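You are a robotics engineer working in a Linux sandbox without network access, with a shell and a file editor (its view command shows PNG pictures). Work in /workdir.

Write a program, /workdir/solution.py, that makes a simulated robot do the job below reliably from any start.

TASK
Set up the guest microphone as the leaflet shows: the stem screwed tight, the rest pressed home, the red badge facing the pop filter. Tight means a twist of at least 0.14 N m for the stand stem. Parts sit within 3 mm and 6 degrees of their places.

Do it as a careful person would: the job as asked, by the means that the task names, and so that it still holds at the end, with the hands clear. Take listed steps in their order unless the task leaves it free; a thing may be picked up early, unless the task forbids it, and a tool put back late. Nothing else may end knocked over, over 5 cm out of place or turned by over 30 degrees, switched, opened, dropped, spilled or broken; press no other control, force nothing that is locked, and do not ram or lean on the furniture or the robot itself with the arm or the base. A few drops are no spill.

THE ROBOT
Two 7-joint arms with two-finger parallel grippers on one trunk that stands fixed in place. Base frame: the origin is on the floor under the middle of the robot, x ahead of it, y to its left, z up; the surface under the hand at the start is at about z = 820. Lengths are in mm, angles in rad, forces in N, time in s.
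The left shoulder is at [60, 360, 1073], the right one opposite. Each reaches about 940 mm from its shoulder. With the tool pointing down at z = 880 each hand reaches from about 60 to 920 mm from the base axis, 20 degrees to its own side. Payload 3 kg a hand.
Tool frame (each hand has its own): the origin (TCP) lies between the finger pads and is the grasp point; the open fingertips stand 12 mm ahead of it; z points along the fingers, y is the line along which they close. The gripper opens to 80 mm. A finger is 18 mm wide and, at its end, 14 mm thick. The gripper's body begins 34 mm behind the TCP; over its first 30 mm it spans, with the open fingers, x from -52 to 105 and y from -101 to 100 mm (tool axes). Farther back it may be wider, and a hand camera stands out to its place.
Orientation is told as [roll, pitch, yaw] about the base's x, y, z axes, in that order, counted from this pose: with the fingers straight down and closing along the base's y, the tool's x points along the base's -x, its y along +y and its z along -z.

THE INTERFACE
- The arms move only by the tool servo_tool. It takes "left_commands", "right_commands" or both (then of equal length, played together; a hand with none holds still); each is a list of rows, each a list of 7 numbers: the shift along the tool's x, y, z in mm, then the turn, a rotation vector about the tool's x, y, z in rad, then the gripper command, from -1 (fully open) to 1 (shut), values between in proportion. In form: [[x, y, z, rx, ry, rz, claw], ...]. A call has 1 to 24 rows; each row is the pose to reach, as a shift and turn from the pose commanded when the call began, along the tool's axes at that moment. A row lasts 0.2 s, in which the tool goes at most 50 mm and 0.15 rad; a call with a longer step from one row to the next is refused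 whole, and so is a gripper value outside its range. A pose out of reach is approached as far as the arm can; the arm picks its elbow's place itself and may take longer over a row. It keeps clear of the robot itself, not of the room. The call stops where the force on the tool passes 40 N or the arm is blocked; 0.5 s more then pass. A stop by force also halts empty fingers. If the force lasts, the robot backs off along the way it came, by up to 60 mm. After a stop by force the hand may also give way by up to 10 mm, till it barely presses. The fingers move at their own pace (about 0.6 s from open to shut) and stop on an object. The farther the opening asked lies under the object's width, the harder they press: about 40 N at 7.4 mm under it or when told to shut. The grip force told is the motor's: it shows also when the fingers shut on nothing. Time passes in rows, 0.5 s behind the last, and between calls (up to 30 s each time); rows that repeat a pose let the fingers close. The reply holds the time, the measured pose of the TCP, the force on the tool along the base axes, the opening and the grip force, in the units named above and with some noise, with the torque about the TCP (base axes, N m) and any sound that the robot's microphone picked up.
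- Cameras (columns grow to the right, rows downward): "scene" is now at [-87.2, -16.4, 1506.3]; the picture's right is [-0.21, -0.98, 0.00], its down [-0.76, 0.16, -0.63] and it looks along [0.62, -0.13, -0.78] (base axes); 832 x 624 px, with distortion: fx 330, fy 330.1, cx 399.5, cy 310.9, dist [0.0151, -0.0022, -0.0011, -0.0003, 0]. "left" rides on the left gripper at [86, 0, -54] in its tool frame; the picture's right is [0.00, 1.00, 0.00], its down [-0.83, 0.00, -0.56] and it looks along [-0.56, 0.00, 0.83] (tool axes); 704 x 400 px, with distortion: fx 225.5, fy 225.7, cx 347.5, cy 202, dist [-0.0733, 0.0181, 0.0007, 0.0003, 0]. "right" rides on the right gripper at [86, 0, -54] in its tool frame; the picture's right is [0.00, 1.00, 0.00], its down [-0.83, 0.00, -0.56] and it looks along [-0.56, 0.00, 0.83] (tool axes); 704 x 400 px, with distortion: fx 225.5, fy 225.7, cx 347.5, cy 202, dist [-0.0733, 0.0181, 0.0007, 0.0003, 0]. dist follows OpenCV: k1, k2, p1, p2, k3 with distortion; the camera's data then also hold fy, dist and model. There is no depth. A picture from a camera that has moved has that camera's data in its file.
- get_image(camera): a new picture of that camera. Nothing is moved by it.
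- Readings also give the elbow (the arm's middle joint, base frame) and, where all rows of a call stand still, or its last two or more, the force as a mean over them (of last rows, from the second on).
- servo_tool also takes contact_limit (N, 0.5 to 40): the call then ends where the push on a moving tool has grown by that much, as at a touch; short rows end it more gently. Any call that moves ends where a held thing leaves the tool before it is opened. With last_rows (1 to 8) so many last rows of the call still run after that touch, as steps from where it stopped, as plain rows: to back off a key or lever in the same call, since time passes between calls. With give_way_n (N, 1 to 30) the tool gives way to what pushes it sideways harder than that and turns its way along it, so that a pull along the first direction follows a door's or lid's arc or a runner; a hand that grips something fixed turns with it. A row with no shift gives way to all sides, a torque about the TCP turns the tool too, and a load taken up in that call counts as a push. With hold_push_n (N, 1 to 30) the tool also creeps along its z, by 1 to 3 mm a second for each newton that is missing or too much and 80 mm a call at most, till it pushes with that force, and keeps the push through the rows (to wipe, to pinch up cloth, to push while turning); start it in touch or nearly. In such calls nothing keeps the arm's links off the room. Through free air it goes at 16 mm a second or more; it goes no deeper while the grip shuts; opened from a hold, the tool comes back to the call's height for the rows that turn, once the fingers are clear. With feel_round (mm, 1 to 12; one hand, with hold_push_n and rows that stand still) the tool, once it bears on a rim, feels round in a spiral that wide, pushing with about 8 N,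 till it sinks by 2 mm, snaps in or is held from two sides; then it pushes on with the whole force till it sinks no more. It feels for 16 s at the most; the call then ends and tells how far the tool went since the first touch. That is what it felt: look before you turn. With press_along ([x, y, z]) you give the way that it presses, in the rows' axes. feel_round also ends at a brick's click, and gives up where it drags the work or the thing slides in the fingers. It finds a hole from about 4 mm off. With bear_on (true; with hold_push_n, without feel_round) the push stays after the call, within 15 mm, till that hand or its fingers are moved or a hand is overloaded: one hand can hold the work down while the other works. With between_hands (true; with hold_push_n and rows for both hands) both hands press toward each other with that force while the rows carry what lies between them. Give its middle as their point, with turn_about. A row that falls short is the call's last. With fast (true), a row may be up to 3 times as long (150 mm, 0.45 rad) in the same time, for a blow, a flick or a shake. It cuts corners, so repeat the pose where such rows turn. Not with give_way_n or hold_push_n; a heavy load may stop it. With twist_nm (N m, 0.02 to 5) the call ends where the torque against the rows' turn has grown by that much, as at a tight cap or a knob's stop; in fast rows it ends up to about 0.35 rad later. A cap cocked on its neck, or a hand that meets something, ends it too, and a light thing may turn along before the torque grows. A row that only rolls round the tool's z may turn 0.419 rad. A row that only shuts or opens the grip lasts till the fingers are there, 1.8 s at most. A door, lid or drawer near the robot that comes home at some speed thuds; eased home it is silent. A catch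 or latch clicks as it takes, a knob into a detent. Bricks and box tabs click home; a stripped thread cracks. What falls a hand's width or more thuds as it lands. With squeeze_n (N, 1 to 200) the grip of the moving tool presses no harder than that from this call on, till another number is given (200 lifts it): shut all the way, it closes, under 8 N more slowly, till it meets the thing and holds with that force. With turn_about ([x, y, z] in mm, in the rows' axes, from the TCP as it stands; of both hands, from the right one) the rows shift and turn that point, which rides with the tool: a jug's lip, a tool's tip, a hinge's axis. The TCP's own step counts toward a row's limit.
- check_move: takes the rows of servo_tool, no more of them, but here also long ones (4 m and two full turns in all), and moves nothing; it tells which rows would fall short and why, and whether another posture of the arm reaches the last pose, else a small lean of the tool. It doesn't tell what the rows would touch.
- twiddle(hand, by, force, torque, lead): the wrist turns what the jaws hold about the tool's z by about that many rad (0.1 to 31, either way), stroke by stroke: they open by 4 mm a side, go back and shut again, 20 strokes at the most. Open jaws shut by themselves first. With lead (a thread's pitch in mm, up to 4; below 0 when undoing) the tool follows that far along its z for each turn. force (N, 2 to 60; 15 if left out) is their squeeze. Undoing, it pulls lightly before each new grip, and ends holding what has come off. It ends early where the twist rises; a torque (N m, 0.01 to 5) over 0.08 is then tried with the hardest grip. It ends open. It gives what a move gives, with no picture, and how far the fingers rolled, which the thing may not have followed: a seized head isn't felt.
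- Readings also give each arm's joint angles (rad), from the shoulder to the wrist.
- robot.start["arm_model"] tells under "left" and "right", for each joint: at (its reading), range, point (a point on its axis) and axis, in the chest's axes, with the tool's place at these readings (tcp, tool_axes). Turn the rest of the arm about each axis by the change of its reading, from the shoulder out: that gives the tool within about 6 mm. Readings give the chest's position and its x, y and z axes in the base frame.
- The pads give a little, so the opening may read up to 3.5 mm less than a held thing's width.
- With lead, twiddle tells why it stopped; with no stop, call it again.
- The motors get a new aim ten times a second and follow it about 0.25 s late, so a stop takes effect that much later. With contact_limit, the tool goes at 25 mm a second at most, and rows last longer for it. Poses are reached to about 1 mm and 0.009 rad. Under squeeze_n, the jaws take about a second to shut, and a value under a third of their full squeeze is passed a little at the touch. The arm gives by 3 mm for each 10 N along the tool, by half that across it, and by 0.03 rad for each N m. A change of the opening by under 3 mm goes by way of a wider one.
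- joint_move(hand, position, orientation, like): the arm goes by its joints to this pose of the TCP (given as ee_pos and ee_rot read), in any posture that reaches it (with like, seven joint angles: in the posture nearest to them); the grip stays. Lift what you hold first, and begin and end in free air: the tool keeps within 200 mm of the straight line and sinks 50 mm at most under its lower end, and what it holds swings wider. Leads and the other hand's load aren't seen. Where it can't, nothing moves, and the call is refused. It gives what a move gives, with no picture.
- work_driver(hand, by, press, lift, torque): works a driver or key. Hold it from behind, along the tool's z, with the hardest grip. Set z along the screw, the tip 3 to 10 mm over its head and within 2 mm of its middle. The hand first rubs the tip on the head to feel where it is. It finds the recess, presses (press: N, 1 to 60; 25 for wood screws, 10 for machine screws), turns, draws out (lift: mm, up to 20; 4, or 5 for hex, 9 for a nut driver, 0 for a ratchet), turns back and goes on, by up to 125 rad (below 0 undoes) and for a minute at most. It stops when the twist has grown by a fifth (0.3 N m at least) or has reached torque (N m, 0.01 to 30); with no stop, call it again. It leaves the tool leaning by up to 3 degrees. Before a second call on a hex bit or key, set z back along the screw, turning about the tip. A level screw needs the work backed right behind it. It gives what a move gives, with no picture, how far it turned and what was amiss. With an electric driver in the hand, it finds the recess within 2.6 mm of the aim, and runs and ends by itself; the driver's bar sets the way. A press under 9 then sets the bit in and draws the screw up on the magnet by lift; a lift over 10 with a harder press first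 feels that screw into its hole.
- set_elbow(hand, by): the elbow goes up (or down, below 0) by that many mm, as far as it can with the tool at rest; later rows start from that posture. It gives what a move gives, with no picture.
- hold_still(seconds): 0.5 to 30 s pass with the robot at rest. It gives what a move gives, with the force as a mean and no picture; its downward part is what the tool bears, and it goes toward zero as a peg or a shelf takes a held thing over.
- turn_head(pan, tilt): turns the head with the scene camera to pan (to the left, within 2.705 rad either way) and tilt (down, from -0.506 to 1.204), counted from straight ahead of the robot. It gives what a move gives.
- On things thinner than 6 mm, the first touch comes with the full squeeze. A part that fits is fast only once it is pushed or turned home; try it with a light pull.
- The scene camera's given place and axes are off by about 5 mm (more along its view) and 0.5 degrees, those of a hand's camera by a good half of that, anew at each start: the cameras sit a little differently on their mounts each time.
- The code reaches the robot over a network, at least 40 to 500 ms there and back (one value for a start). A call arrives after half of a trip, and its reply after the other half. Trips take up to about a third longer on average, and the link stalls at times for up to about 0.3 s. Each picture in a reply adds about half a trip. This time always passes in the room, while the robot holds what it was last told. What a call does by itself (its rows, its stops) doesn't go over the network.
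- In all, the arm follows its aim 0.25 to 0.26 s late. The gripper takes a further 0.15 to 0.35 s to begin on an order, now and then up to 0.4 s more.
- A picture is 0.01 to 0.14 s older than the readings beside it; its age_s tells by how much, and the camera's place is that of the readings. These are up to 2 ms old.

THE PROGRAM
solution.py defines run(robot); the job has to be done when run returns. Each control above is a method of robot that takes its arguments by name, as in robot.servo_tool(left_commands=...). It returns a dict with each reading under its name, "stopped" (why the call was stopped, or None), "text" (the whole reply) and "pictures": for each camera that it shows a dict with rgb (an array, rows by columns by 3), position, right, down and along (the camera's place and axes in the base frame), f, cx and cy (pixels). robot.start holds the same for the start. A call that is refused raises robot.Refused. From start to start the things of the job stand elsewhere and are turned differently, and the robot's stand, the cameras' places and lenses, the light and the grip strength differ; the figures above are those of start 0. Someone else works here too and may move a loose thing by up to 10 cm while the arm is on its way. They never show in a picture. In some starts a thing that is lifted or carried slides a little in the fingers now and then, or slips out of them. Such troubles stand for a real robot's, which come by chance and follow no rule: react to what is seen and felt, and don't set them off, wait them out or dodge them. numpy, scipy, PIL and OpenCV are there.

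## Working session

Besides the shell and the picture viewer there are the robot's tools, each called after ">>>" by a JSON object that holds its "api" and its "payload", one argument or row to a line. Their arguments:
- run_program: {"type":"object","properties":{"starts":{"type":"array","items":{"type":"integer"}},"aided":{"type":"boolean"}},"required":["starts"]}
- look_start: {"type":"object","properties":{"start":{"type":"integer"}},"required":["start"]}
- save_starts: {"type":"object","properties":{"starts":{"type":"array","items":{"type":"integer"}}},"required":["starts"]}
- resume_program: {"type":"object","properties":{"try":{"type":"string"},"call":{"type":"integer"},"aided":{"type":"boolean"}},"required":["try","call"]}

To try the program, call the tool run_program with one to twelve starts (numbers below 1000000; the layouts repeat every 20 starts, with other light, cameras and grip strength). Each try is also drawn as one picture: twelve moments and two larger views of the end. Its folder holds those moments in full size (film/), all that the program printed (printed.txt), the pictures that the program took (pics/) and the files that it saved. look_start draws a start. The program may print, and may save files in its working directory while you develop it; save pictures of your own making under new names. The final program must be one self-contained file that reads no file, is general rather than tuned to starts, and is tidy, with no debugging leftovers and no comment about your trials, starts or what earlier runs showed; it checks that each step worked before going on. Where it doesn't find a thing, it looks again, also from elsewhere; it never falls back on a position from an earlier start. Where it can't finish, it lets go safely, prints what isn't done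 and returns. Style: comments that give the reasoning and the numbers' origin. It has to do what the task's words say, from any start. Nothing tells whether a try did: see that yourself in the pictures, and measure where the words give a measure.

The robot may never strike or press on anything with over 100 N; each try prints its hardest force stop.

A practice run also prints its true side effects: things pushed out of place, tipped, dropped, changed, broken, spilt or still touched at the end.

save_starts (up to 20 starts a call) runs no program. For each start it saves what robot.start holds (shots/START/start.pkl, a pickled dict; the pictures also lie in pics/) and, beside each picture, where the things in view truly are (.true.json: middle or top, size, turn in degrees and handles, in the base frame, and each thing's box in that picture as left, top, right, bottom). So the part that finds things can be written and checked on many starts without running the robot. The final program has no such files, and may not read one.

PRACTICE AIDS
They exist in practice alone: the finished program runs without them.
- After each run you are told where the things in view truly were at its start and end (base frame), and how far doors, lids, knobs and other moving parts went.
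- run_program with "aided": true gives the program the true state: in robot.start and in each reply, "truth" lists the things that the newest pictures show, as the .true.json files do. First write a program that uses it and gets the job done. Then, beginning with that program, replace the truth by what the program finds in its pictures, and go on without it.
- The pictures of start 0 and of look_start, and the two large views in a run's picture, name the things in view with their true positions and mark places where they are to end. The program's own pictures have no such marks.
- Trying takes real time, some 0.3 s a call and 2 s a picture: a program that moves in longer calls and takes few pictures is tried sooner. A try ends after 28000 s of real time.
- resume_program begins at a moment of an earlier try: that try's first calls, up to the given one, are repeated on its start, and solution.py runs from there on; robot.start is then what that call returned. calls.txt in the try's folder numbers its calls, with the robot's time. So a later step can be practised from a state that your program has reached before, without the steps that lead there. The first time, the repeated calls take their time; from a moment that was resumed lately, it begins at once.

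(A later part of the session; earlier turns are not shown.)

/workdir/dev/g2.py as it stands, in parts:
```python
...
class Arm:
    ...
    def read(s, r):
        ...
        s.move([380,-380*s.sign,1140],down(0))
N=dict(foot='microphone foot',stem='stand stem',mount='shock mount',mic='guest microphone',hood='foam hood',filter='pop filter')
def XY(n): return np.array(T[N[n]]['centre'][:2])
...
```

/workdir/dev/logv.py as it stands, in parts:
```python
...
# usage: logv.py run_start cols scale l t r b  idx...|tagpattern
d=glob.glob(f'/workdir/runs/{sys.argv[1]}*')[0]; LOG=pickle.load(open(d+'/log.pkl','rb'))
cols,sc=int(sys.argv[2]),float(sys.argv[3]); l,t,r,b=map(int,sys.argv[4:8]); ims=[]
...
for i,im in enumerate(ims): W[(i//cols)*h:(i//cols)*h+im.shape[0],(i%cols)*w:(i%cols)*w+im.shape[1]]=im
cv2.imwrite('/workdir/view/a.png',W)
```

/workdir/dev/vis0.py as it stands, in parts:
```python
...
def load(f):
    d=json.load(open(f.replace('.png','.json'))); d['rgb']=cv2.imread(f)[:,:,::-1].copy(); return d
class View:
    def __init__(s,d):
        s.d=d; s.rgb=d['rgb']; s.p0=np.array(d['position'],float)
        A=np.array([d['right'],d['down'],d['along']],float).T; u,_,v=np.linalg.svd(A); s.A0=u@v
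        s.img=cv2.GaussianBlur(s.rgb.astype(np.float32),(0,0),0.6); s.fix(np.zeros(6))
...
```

```bash
mkdir -p /workdir/src && cd /workdir && cat > src/a_geometry.py <<'E'
"""Set up the guest microphone as its leaflet shows.

The stem is screwed on the foot's stud, the shock mount pressed on the stem, the
microphone seated in the mount with its badge toward the foot's side socket, the
foam hood pressed on the microphone and the pop filter pressed into the socket.

Parts are found by matching solid models against pictures from the hand cameras.
A held part is measured again just over its seat, because it may have slid.
Lengths are in mm, angles in rad, forces in N, all in the base frame unless said.
"""
import math

import cv2
import numpy as np
from scipy.spatial import ConvexHull
from scipy.spatial.transform import Rotation

TABLE = 820.0                       # height of the work surface, as the task gives it
X, Y, Z = np.eye(3)
TOOL_DOWN = np.diag([-1.0, 1.0, -1.0])   # the tool's axes at roll = pitch = yaw = 0


class Trouble(Exception):
    """A step went wrong in a way that a new look and a new attempt may mend."""


# ---------------------------------------------------------------------- geometry

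def rot(vector):
    return Rotation.from_rotvec(vector).as_matrix()


def rotvec(matrix):
    return Rotation.from_matrix(matrix).as_rotvec()


def wrap(angle):
    return (angle + math.pi) % math.tau - math.pi


def azimuth(v):
    return math.atan2(v[1], v[0])


def swing(a, b):
    """The least rotation that takes unit vector a to unit vector b."""
    normal = np.cross(a, b)
    size = np.linalg.norm(normal)
    return rot(normal / max(size, 1e-9) * math.atan2(size, a @ b))


class Pose:
    """A place p and axes R (as columns). a @ b is b, given in a's frame."""

    def __init__(self, p=(0, 0, 0), R=np.eye(3)):
        self.p, self.R = np.array(p, float), R

    def __matmul__(self, other):
        return Pose(self.p + self.R @ other.p, self.R @ other.R)

    def __call__(self, points):
        return np.asarray(points) @ self.R.T + self.p

    def inverse(self):
        return Pose(-self.p @ self.R, self.R.T)

    def shifted(self, by):
        return Pose(self.p + by, self.R)

    def nudged(self, step, about):
        """Shifted by step[:3] and turned by step[3:] about a point, all in its own frame."""
        turn = rot(step[3:])
        return self @ Pose(step[:3] + about - turn @ about, turn)

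    @property
    def tilt(self):
        return math.acos(np.clip(self.R[2, 2], -1, 1))


def pointing_down(p, yaw):
    return Pose(p, rot(Z * yaw) @ TOOL_DOWN)


def box(x, y, z):
    return np.array([[a, b, c] for a in x for b in y for c in z], float)


def lathe(*profile):
    """Points on a solid of revolution about z, from its (radius, height) corners."""
    rings = [profile[0]]
    for a, b in zip(profile, profile[1:]):
        rings += list(np.linspace(a, b, math.ceil(abs(b[1] - a[1]) / 15) + 1)[1:])
    turn = np.linspace(0, math.tau, 60, endpoint=False)
    return np.vstack([np.c_[r * np.cos(turn), r * np.sin(turn), 0 * turn + z] for r, z in rings])


# ------------------------------------------------------------------------- parts

class Part:
    """A rigid thing made of convex pieces, each with a colour. z is its own axis."""

    def __init__(self, name, pieces, details=(), rests=(), seat=None, entry=0, grip=0, width=0):
        self.name = name
        self.pieces = [cloud for _, cloud in pieces]
        self.details = list(details)    # outlines that are seen in front of the part's own body
        self.rests = rests              # tilts of its axis at which it can rest on a table
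        self.seat = seat                # where it belongs, in the foot's frame
        self.entry = entry              # how far over that seat it first meets the stand
        self.grip, self.width = grip, width     # height and width at which it is held
        self.pose = None                # None while its place is unknown
        self.cloud = np.vstack(self.pieces + self.details)[::3]
        self.middle = (self.cloud.min(0) + self.cloud.max(0)) / 2

        # Probes for the colour match: points inside each piece, and a shell round them all.
        rng = np.random.default_rng(0)
        trial = rng.uniform(self.cloud.min(0) - 11, self.cloud.max(0) + 11, (12000, 3))
        planes = [ConvexHull(cloud).equations for cloud in self.pieces]
        outside = np.array([(trial @ e[:, :3].T + e[:, 3]).max(1) for e in planes])
        self.core = [(colour, trial[d < -2][:40]) for (colour, _), d in zip(pieces, outside) if colour]
        self.shell = [(colour, trial[(outside.min(0) > 6) & (d < 11)][:60])
                      for (colour, _), d in zip(pieces, outside) if colour]

    @property
    def centre(self):
        return self.pose(self.middle)


SOCKET = np.array([56.0, 0, 0])     # the foot's x axis points at its side socket
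BADGE_RADIUS, BADGE_HEIGHT = 18.5, 55.0


def make_parts():
    """The kit, measured from pictures: the foot, then the parts in the leaflet's order."""
    flat = math.pi / 2
    disc = lathe((40, -7), (40, 7)) @ rot(Y * flat).T + Z * 168
    return [
        Part("foot", [("dark", lathe((72, 0), (72, 10.2), (67.3, 14), (15, 18)))],
             details=[lathe((9, 14), (9, 50)) + SOCKET, lathe((5.4, 50)) + SOCKET],
             rests=[0]),
        Part("stem", [("steel", lathe((12.4, 0), (12.4, 46.8))),
                      ("steel", lathe((9, 46.8), (9, 58))),
                      (None, lathe((6.1, 58), (6.1, 68.7), (4.6, 71)))],
             rests=[0, flat], seat=Pose(Z * 26), entry=10, grip=38, width=24.5),
        # On its side the mount rests on its ring and either its neck or its cup.
        Part("shock mount", [(None, lathe((13.8, 0), (13.8, 17.2))),
                             ("black", lathe((21.9, 17.2), (21.9, 50))),
                             (None, lathe((28.7, 31), (28.7, 39)))],
             rests=[0, flat - 0.45, flat + 0.55, math.pi],
             seat=Pose(Z * 84), entry=13, grip=36, width=56.3),
        Part("microphone", [("beige", lathe((18, 0), (18, 75.3))),
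                            (None, lathe((21.4, 75.3), (21.4, 78.3))),
                            ("steel", lathe((18.2, 78.3), (18.2, 122.3), (14.5, 127.5)))],
             rests=[0, flat], seat=Pose(Z * 104), entry=30, grip=100, width=36),
        Part("foam hood", [("orange", lathe((27.2, 0), (27.2, 50.4), (23.8, 58.2), (15.9, 62)))],
             rests=[0, flat, math.pi], seat=Pose(Z * 182.5), entry=50, grip=38, width=54),
        # Peg, handle, rod and disc; the disc's normal is the part's x axis.
        Part("pop filter", [(None, lathe((4.5, 0), (4.5, 20))),
                            ("dark", lathe((6.35, 20), (6.35, 72))),
                            (None, lathe((3, 72), (3, 129))),
                            ("dark", disc)],
             rests=[flat], seat=Pose(SOCKET + Z * 30), entry=20, grip=48, width=12.6),
    ]
E
cat > src/b_vision.py <<'E'


# ------------------------------------------------------------------------ seeing

# Colours as ranges of warmth, log(red / blue), and of log brightness, both counted from the
# table's wood in the same picture, which takes out the camera's cast and exposure.
COLOURS = {
    "wood": ((-0.13, 0.25), (-1.3, 0.6)),
    "dark": ((-0.9, -0.25), (-9, -0.2)),
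    "black": ((-0.9, -0.1), (-9, -0.85)),
    "steel": ((-0.9, -0.14), (-0.75, 9)),
    "beige": ((-0.36, -0.09), (-0.6, 0.7)),
    "orange": ((0.45, 9), (-9, 9)),
}


def fingers(width):
    """Convex pieces of both fingers in the tool frame, a little oversize."""
    pad = box((-10.5, 10.5), (-0.5, 15), (-11, 13.5))
    shank = np.vstack([box((-10.5, 10.5), (3, 16), [-6]), box((-13, 13), (12, 34), [-40])])
    return [(piece + Y * width / 2) * (1, side, 1) for piece in (pad, shank) for side in (1, -1)]


def covers(hull, spots, margin):
    """Which spots lie inside a convex polygon that is grown by a margin."""
    side = np.roll(hull, -1, 0) - hull
    side /= np.linalg.norm(side, axis=1)[:, None] + 1e-12
    normal = np.c_[side[:, 1], -side[:, 0]]
    return (spots @ normal.T - (hull * normal).sum(1) < margin).all(1)


class View:
    """One picture. A hand camera's place is worked out from the tool's, which is read exactly."""

    def __init__(self, picture, arm=None):
        self.lens, self.arm = picture, arm
        self.image = cv2.GaussianBlur(picture["rgb"].astype(np.float32), (0, 0), 0.7)
        self.open = np.zeros(self.image.shape[:2], np.uint8)    # pixels that show the room
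        self.open[4:-4, 4:-4] = 1
        if arm:
            self.tool = arm.pose
            self.open[358:] = 0                                 # the gripper's body
            for piece in fingers(arm.width):
                corners = self.project(self.tool(piece)).astype(np.int32)
                cv2.fillConvexPoly(self.open, cv2.convexHull(corners), 0)
        log = np.log(self.image + 6)
        warmth, light = log[..., 0] - log[..., 2], log.mean(2)
        # Wood has a warmth of 0.37 to 0.74, whatever the cast, and is the commonest warm colour.
        counts, bins = np.histogram(warmth[light > 3.3], 30, (0.3, 0.9))
        wood = np.abs(warmth - bins[counts.argmax()] - 0.01) < 0.06
        warmth, light = warmth - np.median(warmth[wood]), light - np.percentile(light[wood], 60)
        self.masks = {name: ((w[0] < warmth) & (warmth < w[1]) & (b[0] < light) & (light < b[1])
                             ).astype(np.uint8) for name, (w, b) in COLOURS.items()}
        # The badge is the only thing with much more red than green and hardly more green than blue.
        self.red = (log[..., 0] - log[..., 1] > 0.55) & (log[..., 1] - log[..., 2] < 0.3)

    @property
    def camera(self):
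        if self.arm:
            return self.tool @ self.arm.camera
        return Pose(self.lens["position"], np.array([self.lens[k] for k in ("right", "down", "along")]).T)

    def flatten(self, points):
        """Base-frame points on the ideal image plane, one unit before the camera."""
        local = self.camera.inverse()(points)
        return local[..., :2] / np.maximum(local[..., 2:], 1.0)

    def project(self, points):
        k1, k2, p1, p2, k3 = self.lens["dist"]
        x, y = np.moveaxis(np.clip(self.flatten(points), -3, 3), -1, 0)
        r2 = x * x + y * y
        gain = 1 + r2 * (k1 + r2 * (k2 + r2 * k3))
        u = x * gain + 2 * p1 * x * y + p2 * (r2 + 2 * x * x)
        v = y * gain + 2 * p2 * x * y + p1 * (r2 + 2 * y * y)
        return np.stack([u * self.lens["f"] + self.lens["cx"], v * self.lens["fy"] + self.lens["cy"]], -1)

    def pixels(self, points):
        """Row and column indices of points; those outside land on the closed border."""
        spot = np.rint(self.project(points)).astype(np.int32)
        rows, columns = self.open.shape
        return spot[..., 1].clip(0, rows - 1), spot[..., 0].clip(0, columns - 1)

    def hull(self, points):
        """Indices of the points on a convex piece's outline, in order, and their flat places."""
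        flat = self.flatten(points)
        order = cv2.convexHull(flat.astype(np.float32) * 1000, returnPoints=False).ravel()
        return order, flat[order]

    def outline(self, part, others):
        """Points about 3 pixels apart on the visible outline of a part, with outward normals."""
        clouds = [part.pose(cloud) for cloud in part.pieces + part.details]
        hulls = [self.hull(cloud) for cloud in clouds]
        eye = self.camera.p
        front = [self.hull(other.pose(cloud))[1] for other in others for cloud in other.pieces
                 if other is not part and np.linalg.norm(other.pose(cloud.mean(0)) - eye)
                 < np.linalg.norm(part.centre - eye)]
        points, normals = [], []
        for k, (cloud, (order, _)) in enumerate(zip(clouds, hulls)):
            ring = cloud[np.r_[order, order[0]]]
            length = np.r_[0, np.linalg.norm(np.diff(self.project(ring), axis=0), axis=1).cumsum()]
            at = np.linspace(0, length[-1], int(np.clip(length[-1] / 3, 8, 200)), endpoint=False)
            here, ahead = (np.array([np.interp(at + d, length, c) for c in ring.T]).T for d in (0, 0.3))
            along = self.project(ahead) - self.project(here)
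            along /= np.linalg.norm(along, axis=1)[:, None] + 1e-9
            own = [h for j, (_, h) in enumerate(hulls) if j != k and k < len(part.pieces)]
            seen, flat = self.open[self.pixels(here)] > 0, self.flatten(here)
            for hull in own + front:
                seen &= ~covers(hull, flat, 0.006)
            points.append(here[seen])
            normals.append(np.c_[along[:, 1], -along[:, 0]][seen])
        return np.vstack(points), np.vstack(normals)

    def edges(self, points, normals, reach):
        """Offset in pixels and weight of the clearest edge within reach along each normal."""
        steps = np.arange(-reach - 1, reach + 1.1, 0.5)
        line = self.project(points)[:, None] + normals[:, None] * steps[:, None]
        profile = 0
        for aside in (-1.2, 0, 1.2):
            where = (line + aside * normals[:, None, ::-1] * (1, -1)).astype(np.float32)
            profile = profile + cv2.remap(self.image, where, None, cv2.INTER_LINEAR) / 3
        slope = np.linalg.norm(profile[:, 2:] - profile[:, :-2], axis=2)
        a, b, c, steps = slope[:, :-2], slope[:, 1:-1], slope[:, 2:], steps[2:-2]
        peaks = b * ((b >= a) & (b >= c))
        best = (peaks * np.exp(-(steps / reach) ** 2)).argmax(1)
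        a, b, c, strength = (v[np.arange(len(best)), best] for v in (a, b, c, peaks))
        offset = steps[best] + 0.25 * (a - c) / np.minimum(a - 2 * b + c, -1e-6)
        # Grain and noise make slopes of up to about 2.5 grey levels a pixel.
        return offset.clip(-reach, reach), np.clip((strength - 2.5) / 6, 0, 1)

    def support(self, part, others):
        """How many points of a part's outline are in view, and how many of them lie on an edge."""
        points, normals = self.outline(part, others)
        if not len(points):
            return np.zeros(2)
        offset, weight = self.edges(points, normals, 3)
        return np.array([len(points), (np.sqrt(weight) * np.exp(-(offset / 1.3) ** 2)).sum()])


def support(part, views, others=()):
    seen, on_edge = sum(view.support(part, others) for view in views)
    return on_edge / max(seen, 25)


def refine(slack, views, others=(), reaches=(6, 4, 3, 2, 2), calibrate=False):
    """Draw the outlines of parts onto the edges in the pictures (robust Gauss-Newton).

    slack maps each part to how far it may be off: three shifts and three turns in its own
    frame. With calibrate, the places of the hand cameras on their tools are fitted as well.
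    """
    arms = list(dict.fromkeys(view.arm for view in views)) if calibrate else []
    parts = list(slack)
    # The task gives the hand cameras' errors: about 3 mm and 0.3 degrees.
    stiffness = 1 / np.concatenate([slack[p] for p in parts] + [[3] * 3 + [0.006] * 3] * len(arms)) ** 2
    moved = np.zeros(len(stiffness))
    for reach in reaches:
        rows, offsets, weights = [np.zeros((0, len(moved)))], [[]], [[]]
        for view in views:
            for k, part in enumerate(parts):
                points, normals = view.outline(part, others)
                if not len(points):
                    continue
                offset, weight = view.edges(points, normals, reach)
                pull = np.array([((view.project(points + 0.1 * axis) - view.project(points))
                                  * normals).sum(1) / 0.1 for axis in (X, Y, Z)]).T
                row = np.zeros((len(points), len(moved)))
                row[:, 6 * k:6 * k + 6] = np.c_[pull @ part.pose.R,
                                                np.cross(points - part.centre, pull) @ part.pose.R]
                if calibrate:
                    j, camera = 6 * (len(parts) + arms.index(view.arm)), view.camera
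                    row[:, j:j + 6] = -np.c_[pull @ camera.R, np.cross(points - camera.p, pull) @ camera.R]
                rows.append(row)
                offsets.append(offset)
                weights.append(weight)
        rows, offsets, weights = np.vstack(rows), np.concatenate(offsets), np.concatenate(weights)
        step = np.zeros(len(moved))
        for _ in range(4):
            trust = weights / (1 + ((offsets - rows @ step) / (0.3 * reach)) ** 2)
            step = np.linalg.solve((rows.T * trust) @ rows + np.diag(stiffness),
                                   rows.T @ (trust * offsets) - stiffness * moved)
        moved += step
        for part, change in zip(parts, step.reshape(-1, 6)):
            part.pose = part.pose.nudged(change, part.middle)
        for arm, change in zip(arms, step.reshape(-1, 6)[len(parts):]):
            arm.camera = arm.camera.nudged(change, np.zeros(3))


class Space:
    """The colours that several pictures give to each cell of a block of space over the table."""

    CELL = 4.0

    def __init__(self, views, low, high, height):
        self.origin = np.array([*low, TABLE])
        self.shape = tuple(np.ceil((np.array([*high, TABLE + height]) - self.origin) / self.CELL).astype(int))
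        cells = self.origin + self.CELL * np.moveaxis(np.indices(self.shape, np.float32), 0, -1)
        seen = np.zeros(self.shape, np.uint8)
        votes = {name: np.zeros(self.shape, np.uint8) for name in COLOURS}
        for view in views:
            at = view.pixels(cells)
            seen += view.open[at]
            for name in COLOURS:
                votes[name] += (view.masks[name] & view.open)[at]
        # A cell inside a part has its colour in most pictures (other things may hide it in
        # some); a cell beside it has another colour in at least one.
        self.share = {name: v / np.maximum(seen, min(2, len(views))).astype(np.float32)
                      for name, v in votes.items()}
        self.clear = {name: (v < seen).astype(np.float32) for name, v in votes.items()}
        self.spots = cells[:, :, 0]
        self.bare = votes["wood"][:, :, 0] > 0

    def score(self, part, R, places):
        """How well the part, turned by R, fits at each of many places: 0 to 1."""
        base = np.rint((places - self.origin) / self.CELL).astype(np.int32)

        def mean(grid, probes):
            cells = base[:, None] + np.rint(probes @ R.T / self.CELL).astype(np.int32)
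            values = grid.ravel()[np.ravel_multi_index(tuple(cells.T), self.shape, mode="clip")]
            above = cells.T[2] >= 0
            return (values * above).sum(0) / np.maximum(above.sum(0), 1)

        return np.mean([mean(self.share[colour], inner) * mean(self.clear[colour], outer) ** 2
                        for (colour, inner), (_, outer) in zip(part.core, part.shell)], 0)

    def search(self, part, tilt, others, count):
        """The best few poses of a part that rests on the table at a tilt, well apart."""
        turns = np.linspace(0, math.tau, 24, endpoint=False) if 0.1 < tilt < 3 else [0]
        stride = 2 if len(turns) > 1 else 1
        spots = self.spots[::stride, ::stride].reshape(-1, 3)
        for other in others:
            spots = spots[np.linalg.norm(spots[:, :2] - other.centre[:2], axis=1) > 25]
        tried = []
        for turn in turns:
            R = rot(Z * turn) @ rot(Y * tilt)
            places = spots - R @ part.middle * (1, 1, 0) - Z * (part.cloud @ R[2]).min()
            scores = self.score(part, R, places)
            tried += [(scores[k], Pose(places[k], R)) for k in np.argsort(-scores)[:60]]
        best = []
        for _, pose in sorted(tried, key=lambda entry: -entry[0]):
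            if len(best) < count and all(np.linalg.norm(pose.p - b.p) > 25 for b in best):
                best.append(pose)
        return best
E
cat > dev/vt.py <<'E'
import sys,glob,pickle,time,os
exec(open('/workdir/src/a_geometry.py').read()+open('/workdir/src/b_vision.py').read())
np.set_printoptions(precision=1,suppress=True,linewidth=220)
NAMES={'foot':'microphone foot','stem':'stand stem','shock mount':'shock mount','microphone':'guest microphone','foam hood':'foam hood','pop filter':'pop filter'}
class FA:
    def __init__(s):
        t=0.5973; s.camera=Pose([85.8,0,-54.5],np.array([[0,1,0],[-math.cos(t),0,-math.sin(t)],[-math.sin(t),0,math.cos(t)]]).T)
def mk(e,arms):
    pic=dict(e['pic']); pic['rgb']=cv2.imdecode(pic['png'],1)
    if e['cam']=='scene': return View(pic)
    a=arms[e['cam']]; a.pose=Pose(e['p'],e['R']); a.width=e['width']; return View(pic,a)
def draw(v,parts,others=(),sc=2,crop=None):
    im=cv2.resize(v.lens['rgb'],None,fx=sc,fy=sc,interpolation=cv2.INTER_CUBIC)[:,:,::-1].copy()
    im=np.clip(im*(95/im.mean()),0,255).astype(np.uint8)
    for c in cv2.findContours(cv2.resize(v.open,None,fx=sc,fy=sc,interpolation=0),cv2.RETR_LIST,cv2.CHAIN_APPROX_NONE)[0]: cv2.drawContours(im,[c],0,(255,0,0),1)
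    for p in parts:
        if p.pose is None: continue
        P,N=v.outline(p,others)
        if not len(P): continue
        o,w=v.edges(P,N,3)
        for q,oo,ww in zip(v.project(P),o,w): cv2.circle(im,tuple(np.rint((q+.5)*sc-.5).astype(int)),1,(0,255,0) if ww>0.1 and abs(oo)<1.2 else (0,0,255),-1)
    if v.arm: im=im[::-1,::-1]
    return im if crop is None else im[int(crop[1]*sc):int(crop[3]*sc),int(crop[0]*sc):int(crop[2]*sc)]
def sheet(ims,cols):
    h,w=max(i.shape[0] for i in ims),max(i.shape[1] for i in ims); W=np.zeros((h*((len(ims)+cols-1)//cols),w*cols,3),np.uint8)
    for i,im in enumerate(ims): W[(i//cols)*h:(i//cols)*h+im.shape[0],(i%cols)*w:(i%cols)*w+im.shape[1]]=im
    cv2.imwrite('/workdir/view/a.png',W)
def logs(pat='02[01]_*'):
    for d in sorted(glob.glob('/workdir/runs/'+pat)):
        yield d.split('/')[-1],pickle.load(open(d+'/log.pkl','rb'))
def tc(e,p): return np.array(e['truth'][NAMES[p.name]]['centre'])
E
cat > dev/t1.py <<'E'
exec(open('/workdir/dev/vt.py').read())
parts=make_parts(); foot=parts[0]
for name,LOG in logs():
    arms=dict(left=FA(),right=FA()); t0=time.time()
    v=mk(LOG[0],arms); S=Space([v],(250,-500),(950,500),36); out=[]
    for pose in S.search(foot,0,[],3):
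        foot.pose=pose; out.append('%s %.2f'%((pose.p-tc(LOG[0],foot))[:2],S.score(foot,pose.R,pose.p[None])[0]))
    print(name,'scene',out,'%.1fs'%(time.time()-t0))
    V=[mk(e,arms) for e in LOG if e['tag']=='survey']
    if len(V)<6: continue
    F=tc(LOG[0],foot); S=Space(V,F[:2]-(190,340),F[:2]+(170,420),140); line=''
    for p in parts:
        line+='  %s:'%p.name[-4:]
        for pose in S.search(p,p.rests[0],[],2):
            p.pose=pose; line+=' %d/%.2f'%(np.linalg.norm((p.centre-tc(LOG[0],p))[:2]),S.score(p,pose.R,pose.p[None])[0])
    print(line,'%.1fs'%(time.time()-t0))
E
python3 dev/t1.py
```

```text
020_start102 scene ['[-470.  193.] 0.43', '[-470.  317.] 0.42', '[ 226. -147.] 0.40'] 0.3s
  foot: 316/0.74 329/0.68  stem: 123/0.89 294/0.80  ount: 10/0.82 296/0.68  hone: 10/0.70 118/0.64  hood: 5/0.85  lter: 6/0.79 286/0.67 1.5s
020_start107 scene ['[ 50. 233.] 0.39', '[ 258. -199.] 0.39', '[ 26. 257.] 0.37'] 0.2s
  foot: 17/0.82 340/0.74  stem: 120/0.83 262/0.80  ount: 5/0.86 313/0.67  hone: 7/0.80 28/0.53  hood: 4/0.97 23/0.54  lter: 4/0.74 589/0.69 1.1s
020_start114 scene ['[ 244. -163.] 0.40', '[  8. 269.] 0.37', '[196. -83.] 0.37'] 0.1s
  foot: 336/0.69 329/0.66  stem: 450/0.84 306/0.81  ount: 6/0.83 331/0.69  hone: 5/0.74 21/0.57  hood: 4/0.83 32/0.56  lter: 5/0.77 232/0.70 1.1s
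020_start118 scene ['[-12. 543.] 0.42', '[-28. 519.] 0.42', '[ 276. -225.] 0.39'] 0.1s
  foot: 340/0.77 334/0.71  stem: 133/0.82 96/0.79  ount: 12/0.81 414/0.77  hone: 3/0.54 51/0.49  hood: 6/0.87 19/0.51  lter: 313/0.73 341/0.71 1.0s
021_start100 scene ['[360. 417.] 0.40', '[196. -55.] 0.39', '[ 232. -135.] 0.39'] 0.1s
  foot: 367/0.64 312/0.61  stem: 66/0.88 214/0.77  ount: 11/0.84 325/0.81  hone: 4/0.71 30/0.56  hood: 5/0.83  lter: 411/0.71 7/0.67 1.1s
021_start101 scene ['[332. 561.] 0.49', '[456. 205.] 0.46', '[328. 521.] 0.40'] 0.1s
  foot: 10/0.77 332/0.67  stem: 302/0.84 130/0.80  ount: 3/0.90 93/0.68  hone: 13/0.70 30/0.51  hood: 3/0.83 28/0.52  lter: 6/0.72 589/0.70 1.1s
021_start102 scene ['[-470.  193.] 0.43', '[-470.  317.] 0.42', '[ 226. -147.] 0.40'] 0.1s
021_start104 scene ['[ 254. -175.] 0.44', '[186. -95.] 0.39', '[  2. 257.] 0.37'] 0.1s
  foot: 4/0.79 340/0.76  stem: 257/0.83 263/0.83  ount: 7/0.81 312/0.65  hone: 11/0.55 568/0.53  hood: 4/0.82 26/0.46  lter: 580/0.76 4/0.75 1.1s
021_start105 scene ['[362. 425.] 0.44', '[194.  -7.] 0.42', '[362. 389.] 0.42'] 0.1s
  foot: 12/0.82 328/0.75  stem: 4/0.85 61/0.79  ount: 9/0.88 401/0.68  hone: 10/0.73 16/0.58  hood: 1/0.87  lter: 393/0.73 365/0.71 1.4s
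021_start108 scene ['[-170. -435.] 0.00', '[-170. -407.] 0.00', '[-170. -379.] 0.00'] 0.1s
  foot: 332/0.70 327/0.66  stem: 99/0.85 3/0.79  ount: 10/0.84 282/0.63  hone: 15/0.57 112/0.53  hood: 8/0.92  lter: 216/0.79 222/0.73 1.2s
021_start110 scene ['[ 216. -115.] 0.41', '[ 32. 273.] 0.40', '[468. 249.] 0.39'] 0.1s
  foot: 320/0.76 320/0.72  stem: 114/0.81 85/0.78  ount: 8/0.87 320/0.77  hone: 8/0.67 612/0.54  hood: 8/0.97 18/0.55  lter: 247/0.68 574/0.67 1.2s
021_start111 scene ['[ 58. 137.] 0.40', '[170. -83.] 0.39', '[-10. 253.] 0.37'] 0.1s
  foot: 4/0.84 328/0.73  stem: 119/0.82 105/0.81  ount: 10/0.90 282/0.68  hone: 9/0.78 23/0.54  hood: 8/0.86 24/0.50  lter: 112/0.75 5/0.71 1.1s
021_start112 scene ['[ 210. -201.] 0.40', '[ 38. 255.] 0.37', '[ 174. -129.] 0.36'] 0.1s
  foot: 320/0.77 330/0.71  stem: 120/0.84 83/0.80  ount: 5/0.85 324/0.64  hone: 6/0.76 32/0.51  hood: 6/0.87 24/0.52  lter: 416/0.72 577/0.69 1.2s
021_start113 scene ['[ 266. -175.] 0.40', '[198. -95.] 0.39', '[ 226. -163.] 0.36'] 0.1s
  foot: 309/0.59 250/0.58  stem: 441/0.84 188/0.79  ount: 2/0.87 321/0.71  hone: 4/0.63 159/0.50  hood: 6/0.80 18/0.54  lter: 351/0.79 2/0.79 1.0s
021_start115 scene ['[454. 209.] 0.47', '[ 214. -139.] 0.42', '[426. 197.] 0.41'] 0.1s
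  foot: 8/0.83 200/0.65  stem: 265/0.81 135/0.79  ount: 3/0.86 318/0.68  hone: 7/0.83 121/0.55  hood: 2/0.88 26/0.55  lter: 353/0.78 353/0.78 1.0s
021_start117 scene ['[ 270. -163.] 0.43', '[ 222. -147.] 0.41', '[202. -83.] 0.41'] 0.2s
  foot: 220/0.55 16/0.54  stem: 226/0.73 165/0.71  ount: 3/0.82 292/0.66  hone: 6/0.78 64/0.53  hood: 4/0.86 25/0.53  lter: 5/0.74 225/0.72 1.2s
```

```bash
cd /workdir && python3 - <<'E'
a=open('src/a_geometry.py').read()
i=a.index("        # Probes for the colour match"); j=a.index("    @property\n    def centre")
a=a[:i]+'''        # Probes for the colour match: points well inside each coloured piece.
        self.core = []
        for colour, cloud in pieces:
            if colour:
                trial = np.random.default_rng(0).uniform(cloud.min(0), cloud.max(0), (200, 3))
                planes = ConvexHull(cloud).equations
                self.core.append((colour, trial[(trial @ planes[:, :3].T + planes[:, 3]).max(1) < -2][:50]))

'''+a[j:]
open('src/a_geometry.py','w').write(a)
b=open('src/b_vision.py').read()
b=b.replace('"steel": ((-0.9, -0.14), (-0.75, 9))','"steel": ((-0.9, -0.14), (-0.5, 9))')
i=b.index("class Space:")
b=b[:i]+'''def shades(part, pose, spots, margin):
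    """Which spots on the table lie under a part, or within a margin of that."""
    hulls = [cv2.convexHull(pose(cloud)[:, :2].astype(np.float32))[:, 0] for cloud in part.pieces]
    return np.any([covers(hull, spots, margin) for hull in hulls], 0)


class Space:
    """The colours that several pictures give to each cell of a block of space over the table."""

    CELL = 4.0

    def __init__(self, views, low, high, height):
        self.origin = np.array([*low, TABLE])
        self.shape = tuple(self.index(np.array([*high, TABLE + height]) - self.origin))
        cells = self.origin + self.CELL * np.moveaxis(np.indices(self.shape, np.float32), 0, -1)
        seen = np.zeros(self.shape, np.uint8)
        votes = {name: np.zeros(self.shape, np.uint8) for name in COLOURS}
        for view in views:
            at = view.pixels(cells)
            seen += view.open[at]
            for name in COLOURS:
                votes[name] += (view.masks[name] & view.open)[at]
        # A cell inside a part has its colour in most pictures (other things may hide it in
        # some). A spot of the table is bare if any picture shows wood there.
        self.share = {name: v / np.maximum(seen, min(2, len(views))).astype(np.float32)
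                      for name, v in votes.items()}
        self.spots = cells[:, :, 0, :2].reshape(-1, 2)
        self.bare = votes["wood"][:, :, 0].ravel() > 0

    def index(self, offsets):
        return np.rint(offsets / self.CELL).astype(np.int32)

    def mean(self, grid, places, probes):
        """For each place, the mean of a flat or solid grid at the probes round it."""
        n = probes.shape[1]
        cells = self.index(places - self.origin)[:, :n] + self.index(probes)[:, None]
        return grid.ravel()[np.ravel_multi_index(tuple(cells.T), self.shape[:n], mode="clip")].mean(1)

    def search(self, part, tilt, others, count):
        """The best few (score, pose) of a part resting at a tilt: its colours, ringed by wood."""
        taken = np.zeros_like(self.bare)
        for other in others:
            taken |= shades(other, other.pose, self.spots, 6)
        turns = np.linspace(0, math.tau, 24, endpoint=False) if 0.1 < tilt < 3 else [0]
        tried = []
        for turn in turns:
            R = rot(Z * turn) @ rot(Y * tilt)
            cloud = part.cloud @ R.T
            ring = np.random.default_rng(0).uniform(cloud.min(0) - 14, cloud.max(0) + 14, (1000, 3))[:, :2]
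            ring = ring[shades(part, Pose(R=R), ring, 13) & ~shades(part, Pose(R=R), ring, 4)][:80]
            spots = self.spots[~taken][::1 if len(turns) == 1 else 3]
            places = np.c_[spots - (R @ part.middle)[:2], np.full(len(spots), TABLE - cloud[:, 2].min())]
            scores = np.prod([self.mean(self.share[colour], places, probes @ R.T)
                              for colour, probes in part.core], 0) ** (1 / len(part.core))
            keep = np.argsort(-scores)[:3000]
            scores = scores[keep] * self.mean(self.bare | taken, places[keep], ring) ** 2
            tried += [(scores[k], Pose(places[keep[k]], R)) for k in np.argsort(-scores)[:100]]
        best = []
        for score, pose in sorted(tried, key=lambda entry: -entry[0]):
            if len(best) < count and all(np.linalg.norm(pose.p - b.p) > 25 for _, b in best):
                best.append((score, pose))
        return best
'''
open('src/b_vision.py','w').write(b)
E
cat > dev/t1.py <<'E'
exec(open('/workdir/dev/vt.py').read())
parts=make_parts(); foot=parts[0]
for name,LOG in logs():
    arms=dict(left=FA(),right=FA()); t0=time.time()
    v=mk(LOG[0],arms); S=Space([v],(250,-500),(950,500),24); line=name[4:]+' scene'
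    for sc,pose in S.search(foot,0,[],2): line+=' %d/%.2f'%(np.linalg.norm((pose.p-tc(LOG[0],foot))[:2]),sc)
    V=[mk(e,arms) for e in LOG if e['tag']=='survey']
    if len(V)<6: continue
    F=tc(LOG[0],foot); S=Space(V,F[:2]-(190,340),F[:2]+(170,420),140); done=[]
    for p in [parts[i] for i in (0,4,3,5,2,1)]:
        line+='  %s:'%p.name[-4:]
        for sc,pose in S.search(p,p.rests[0],done,2)[::-1]:
            p.pose=pose; line+=' %d/%.2f'%(np.linalg.norm((p.centre-tc(LOG[0],p))[:2]),sc)
        done.append(p)
    print(line,'%.1fs'%(time.time()-t0))
E
python3 dev/t1.py
```

```text
start102 scene 14/0.67 274/0.08  foot: 235/0.52 4/0.95  hood: 22/0.51 5/0.96  hone: 600/0.61 10/0.74  lter: 2/0.89 166/0.90  ount: 14/0.74 10/0.76  stem: 372/0.67 271/0.81 1.2s
start107 scene 18/0.85 539/0.11  foot: 254/0.50 7/0.91  hood: 23/0.47 8/0.92  hone: 26/0.60 7/0.80  lter: 170/0.70 4/0.88  ount: 24/0.59 2/0.90  stem: 301/0.63 247/0.68 1.2s
start114 scene 9/0.85 263/0.12  foot: 256/0.51 4/0.95  hood: 17/0.56 8/0.96  hone: 19/0.67 12/0.77  lter: 160/0.83 5/0.91  ount: 25/0.59 2/0.90  stem: 327/0.67 442/0.84 1.2s
start118 scene 12/0.85 228/0.12  foot: 242/0.52 2/0.95  hood: 23/0.46 2/1.00  hone: 623/0.63 5/0.74  lter: 156/0.83 145/0.86  ount: 17/0.70 11/0.83  stem: 426/0.67 441/0.77 1.2s
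start100 scene 8/0.89 30/0.39  foot: 243/0.54 4/0.94  hood: 19/0.44 7/0.87  hone: 544/0.66 19/0.73  lter: 6/0.84 159/0.84  ount: 18/0.70 10/0.81  stem: 6/0.66 505/0.77 1.1s
start101 scene 9/0.89 35/0.39  foot: 252/0.48 2/0.93  hood: 24/0.52 3/0.68  hone: 8/0.75 627/0.77  lter: 354/0.69 5/0.80  ount: 19/0.53 8/0.90  stem: 360/0.76 321/0.94 1.2s
start104 scene 6/0.51 318/0.09  foot: 340/0.66 4/0.78  hood: 26/0.47 4/0.97  hone: 568/0.64 533/0.68  lter: 158/0.81 0/0.88  ount: 26/0.59 2/0.93  stem: 504/0.86 313/0.88 1.2s
start105 scene 14/0.73 256/0.11  foot: 252/0.51 4/0.90  hood: 20/0.50 6/0.97  hone: 10/0.64 358/0.72  lter: 4/0.81 148/0.86  ount: 20/0.57 16/0.74  stem: 132/0.75 5/0.81 1.0s
start108 scene 467/0.00 441/0.00  foot: 21/0.51 4/0.95  hood: 18/0.53 11/0.92  hone: 637/0.67 664/0.74  lter: 109/0.76 180/0.81  ount: 14/0.72 14/0.77  stem: 523/0.78 107/0.82 1.2s
start110 scene 18/0.86 44/0.33  foot: 249/0.51 2/0.94  hood: 20/0.48 4/0.97  hone: 600/0.71 14/0.76  lter: 136/0.74 147/0.85  ount: 17/0.69 11/0.76  stem: 268/0.78 323/0.88 1.0s
start111 scene 10/0.92 335/0.12  foot: 261/0.55 2/0.88  hood: 20/0.50 5/0.98  hone: 305/0.51 10/0.62  lter: 106/0.71 186/0.79  ount: 19/0.56 9/0.83  stem: 221/0.66 5/0.70 1.1s
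start112 scene 314/0.09 290/0.09  foot: 24/0.56 2/0.93  hood: 30/0.50 2/0.97  hone: 348/0.73 332/0.77  lter: 3/0.80 155/0.86  ount: 13/0.71 13/0.75  stem: 428/0.84 106/0.92 1.0s
start113 scene 5/0.44 490/0.09  foot: 251/0.52 4/0.97  hood: 18/0.50 8/0.84  hone: 610/0.75 6/0.80  lter: 6/0.87 149/0.90  ount: 20/0.66 10/0.83  stem: 171/0.71 511/0.83 0.9s
start115 scene 16/0.92 248/0.39  foot: 229/0.49 2/0.91  hood: 22/0.55 6/0.79  hone: 567/0.71 5/0.83  lter: 50/0.81 151/0.84  ount: 18/0.61 15/0.71  stem: 5/0.70 354/0.79 1.1s
start117 scene 13/0.77 365/0.12  foot: 24/0.50 2/0.95  hood: 20/0.52 11/0.91  hone: 24/0.59 9/0.78  lter: 4/0.86 159/0.87  ount: 22/0.71 9/0.87  stem: 189/0.63 174/0.65 1.0s
```

```bash
cd /workdir && cat > dev/t2.py <<'E'
exec(open('/workdir/dev/vt.py').read())
parts=make_parts(); ims=[]
def col(v):
    m=v.masks; im=np.zeros(v.image.shape,np.uint8)
    im[m['wood']>0]=(0,120,0); im[m['dark']>0]=(90,90,90); im[m['steel']>0]=(255,200,200); im[m['beige']>0]=(0,220,220); im[(m['beige']&m['steel'])>0]=(200,255,255); im[m['black']>0]=(120,0,120); im[m['orange']>0]=(0,100,255); im[v.red]=(0,0,255); return im
for name,LOG in logs():
    if name[-3:] not in('108','112','101','110'): continue
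    arms=dict(left=FA(),right=FA())
    row=[]
    if name[-3:] in('108','112'): v=mk(LOG[0],arms); ims.append(cv2.resize(np.hstack([v.lens['rgb'][:,:,::-1],col(v)]),(1408,400)))
    else: v=mk(LOG[5],arms); ims.append(np.hstack([v.lens['rgb'][::-1,::-1,::-1],col(v)[::-1,::-1]]))
sheet(ims,1)
E
python3 dev/t2.py
```

```text
(no output)
```

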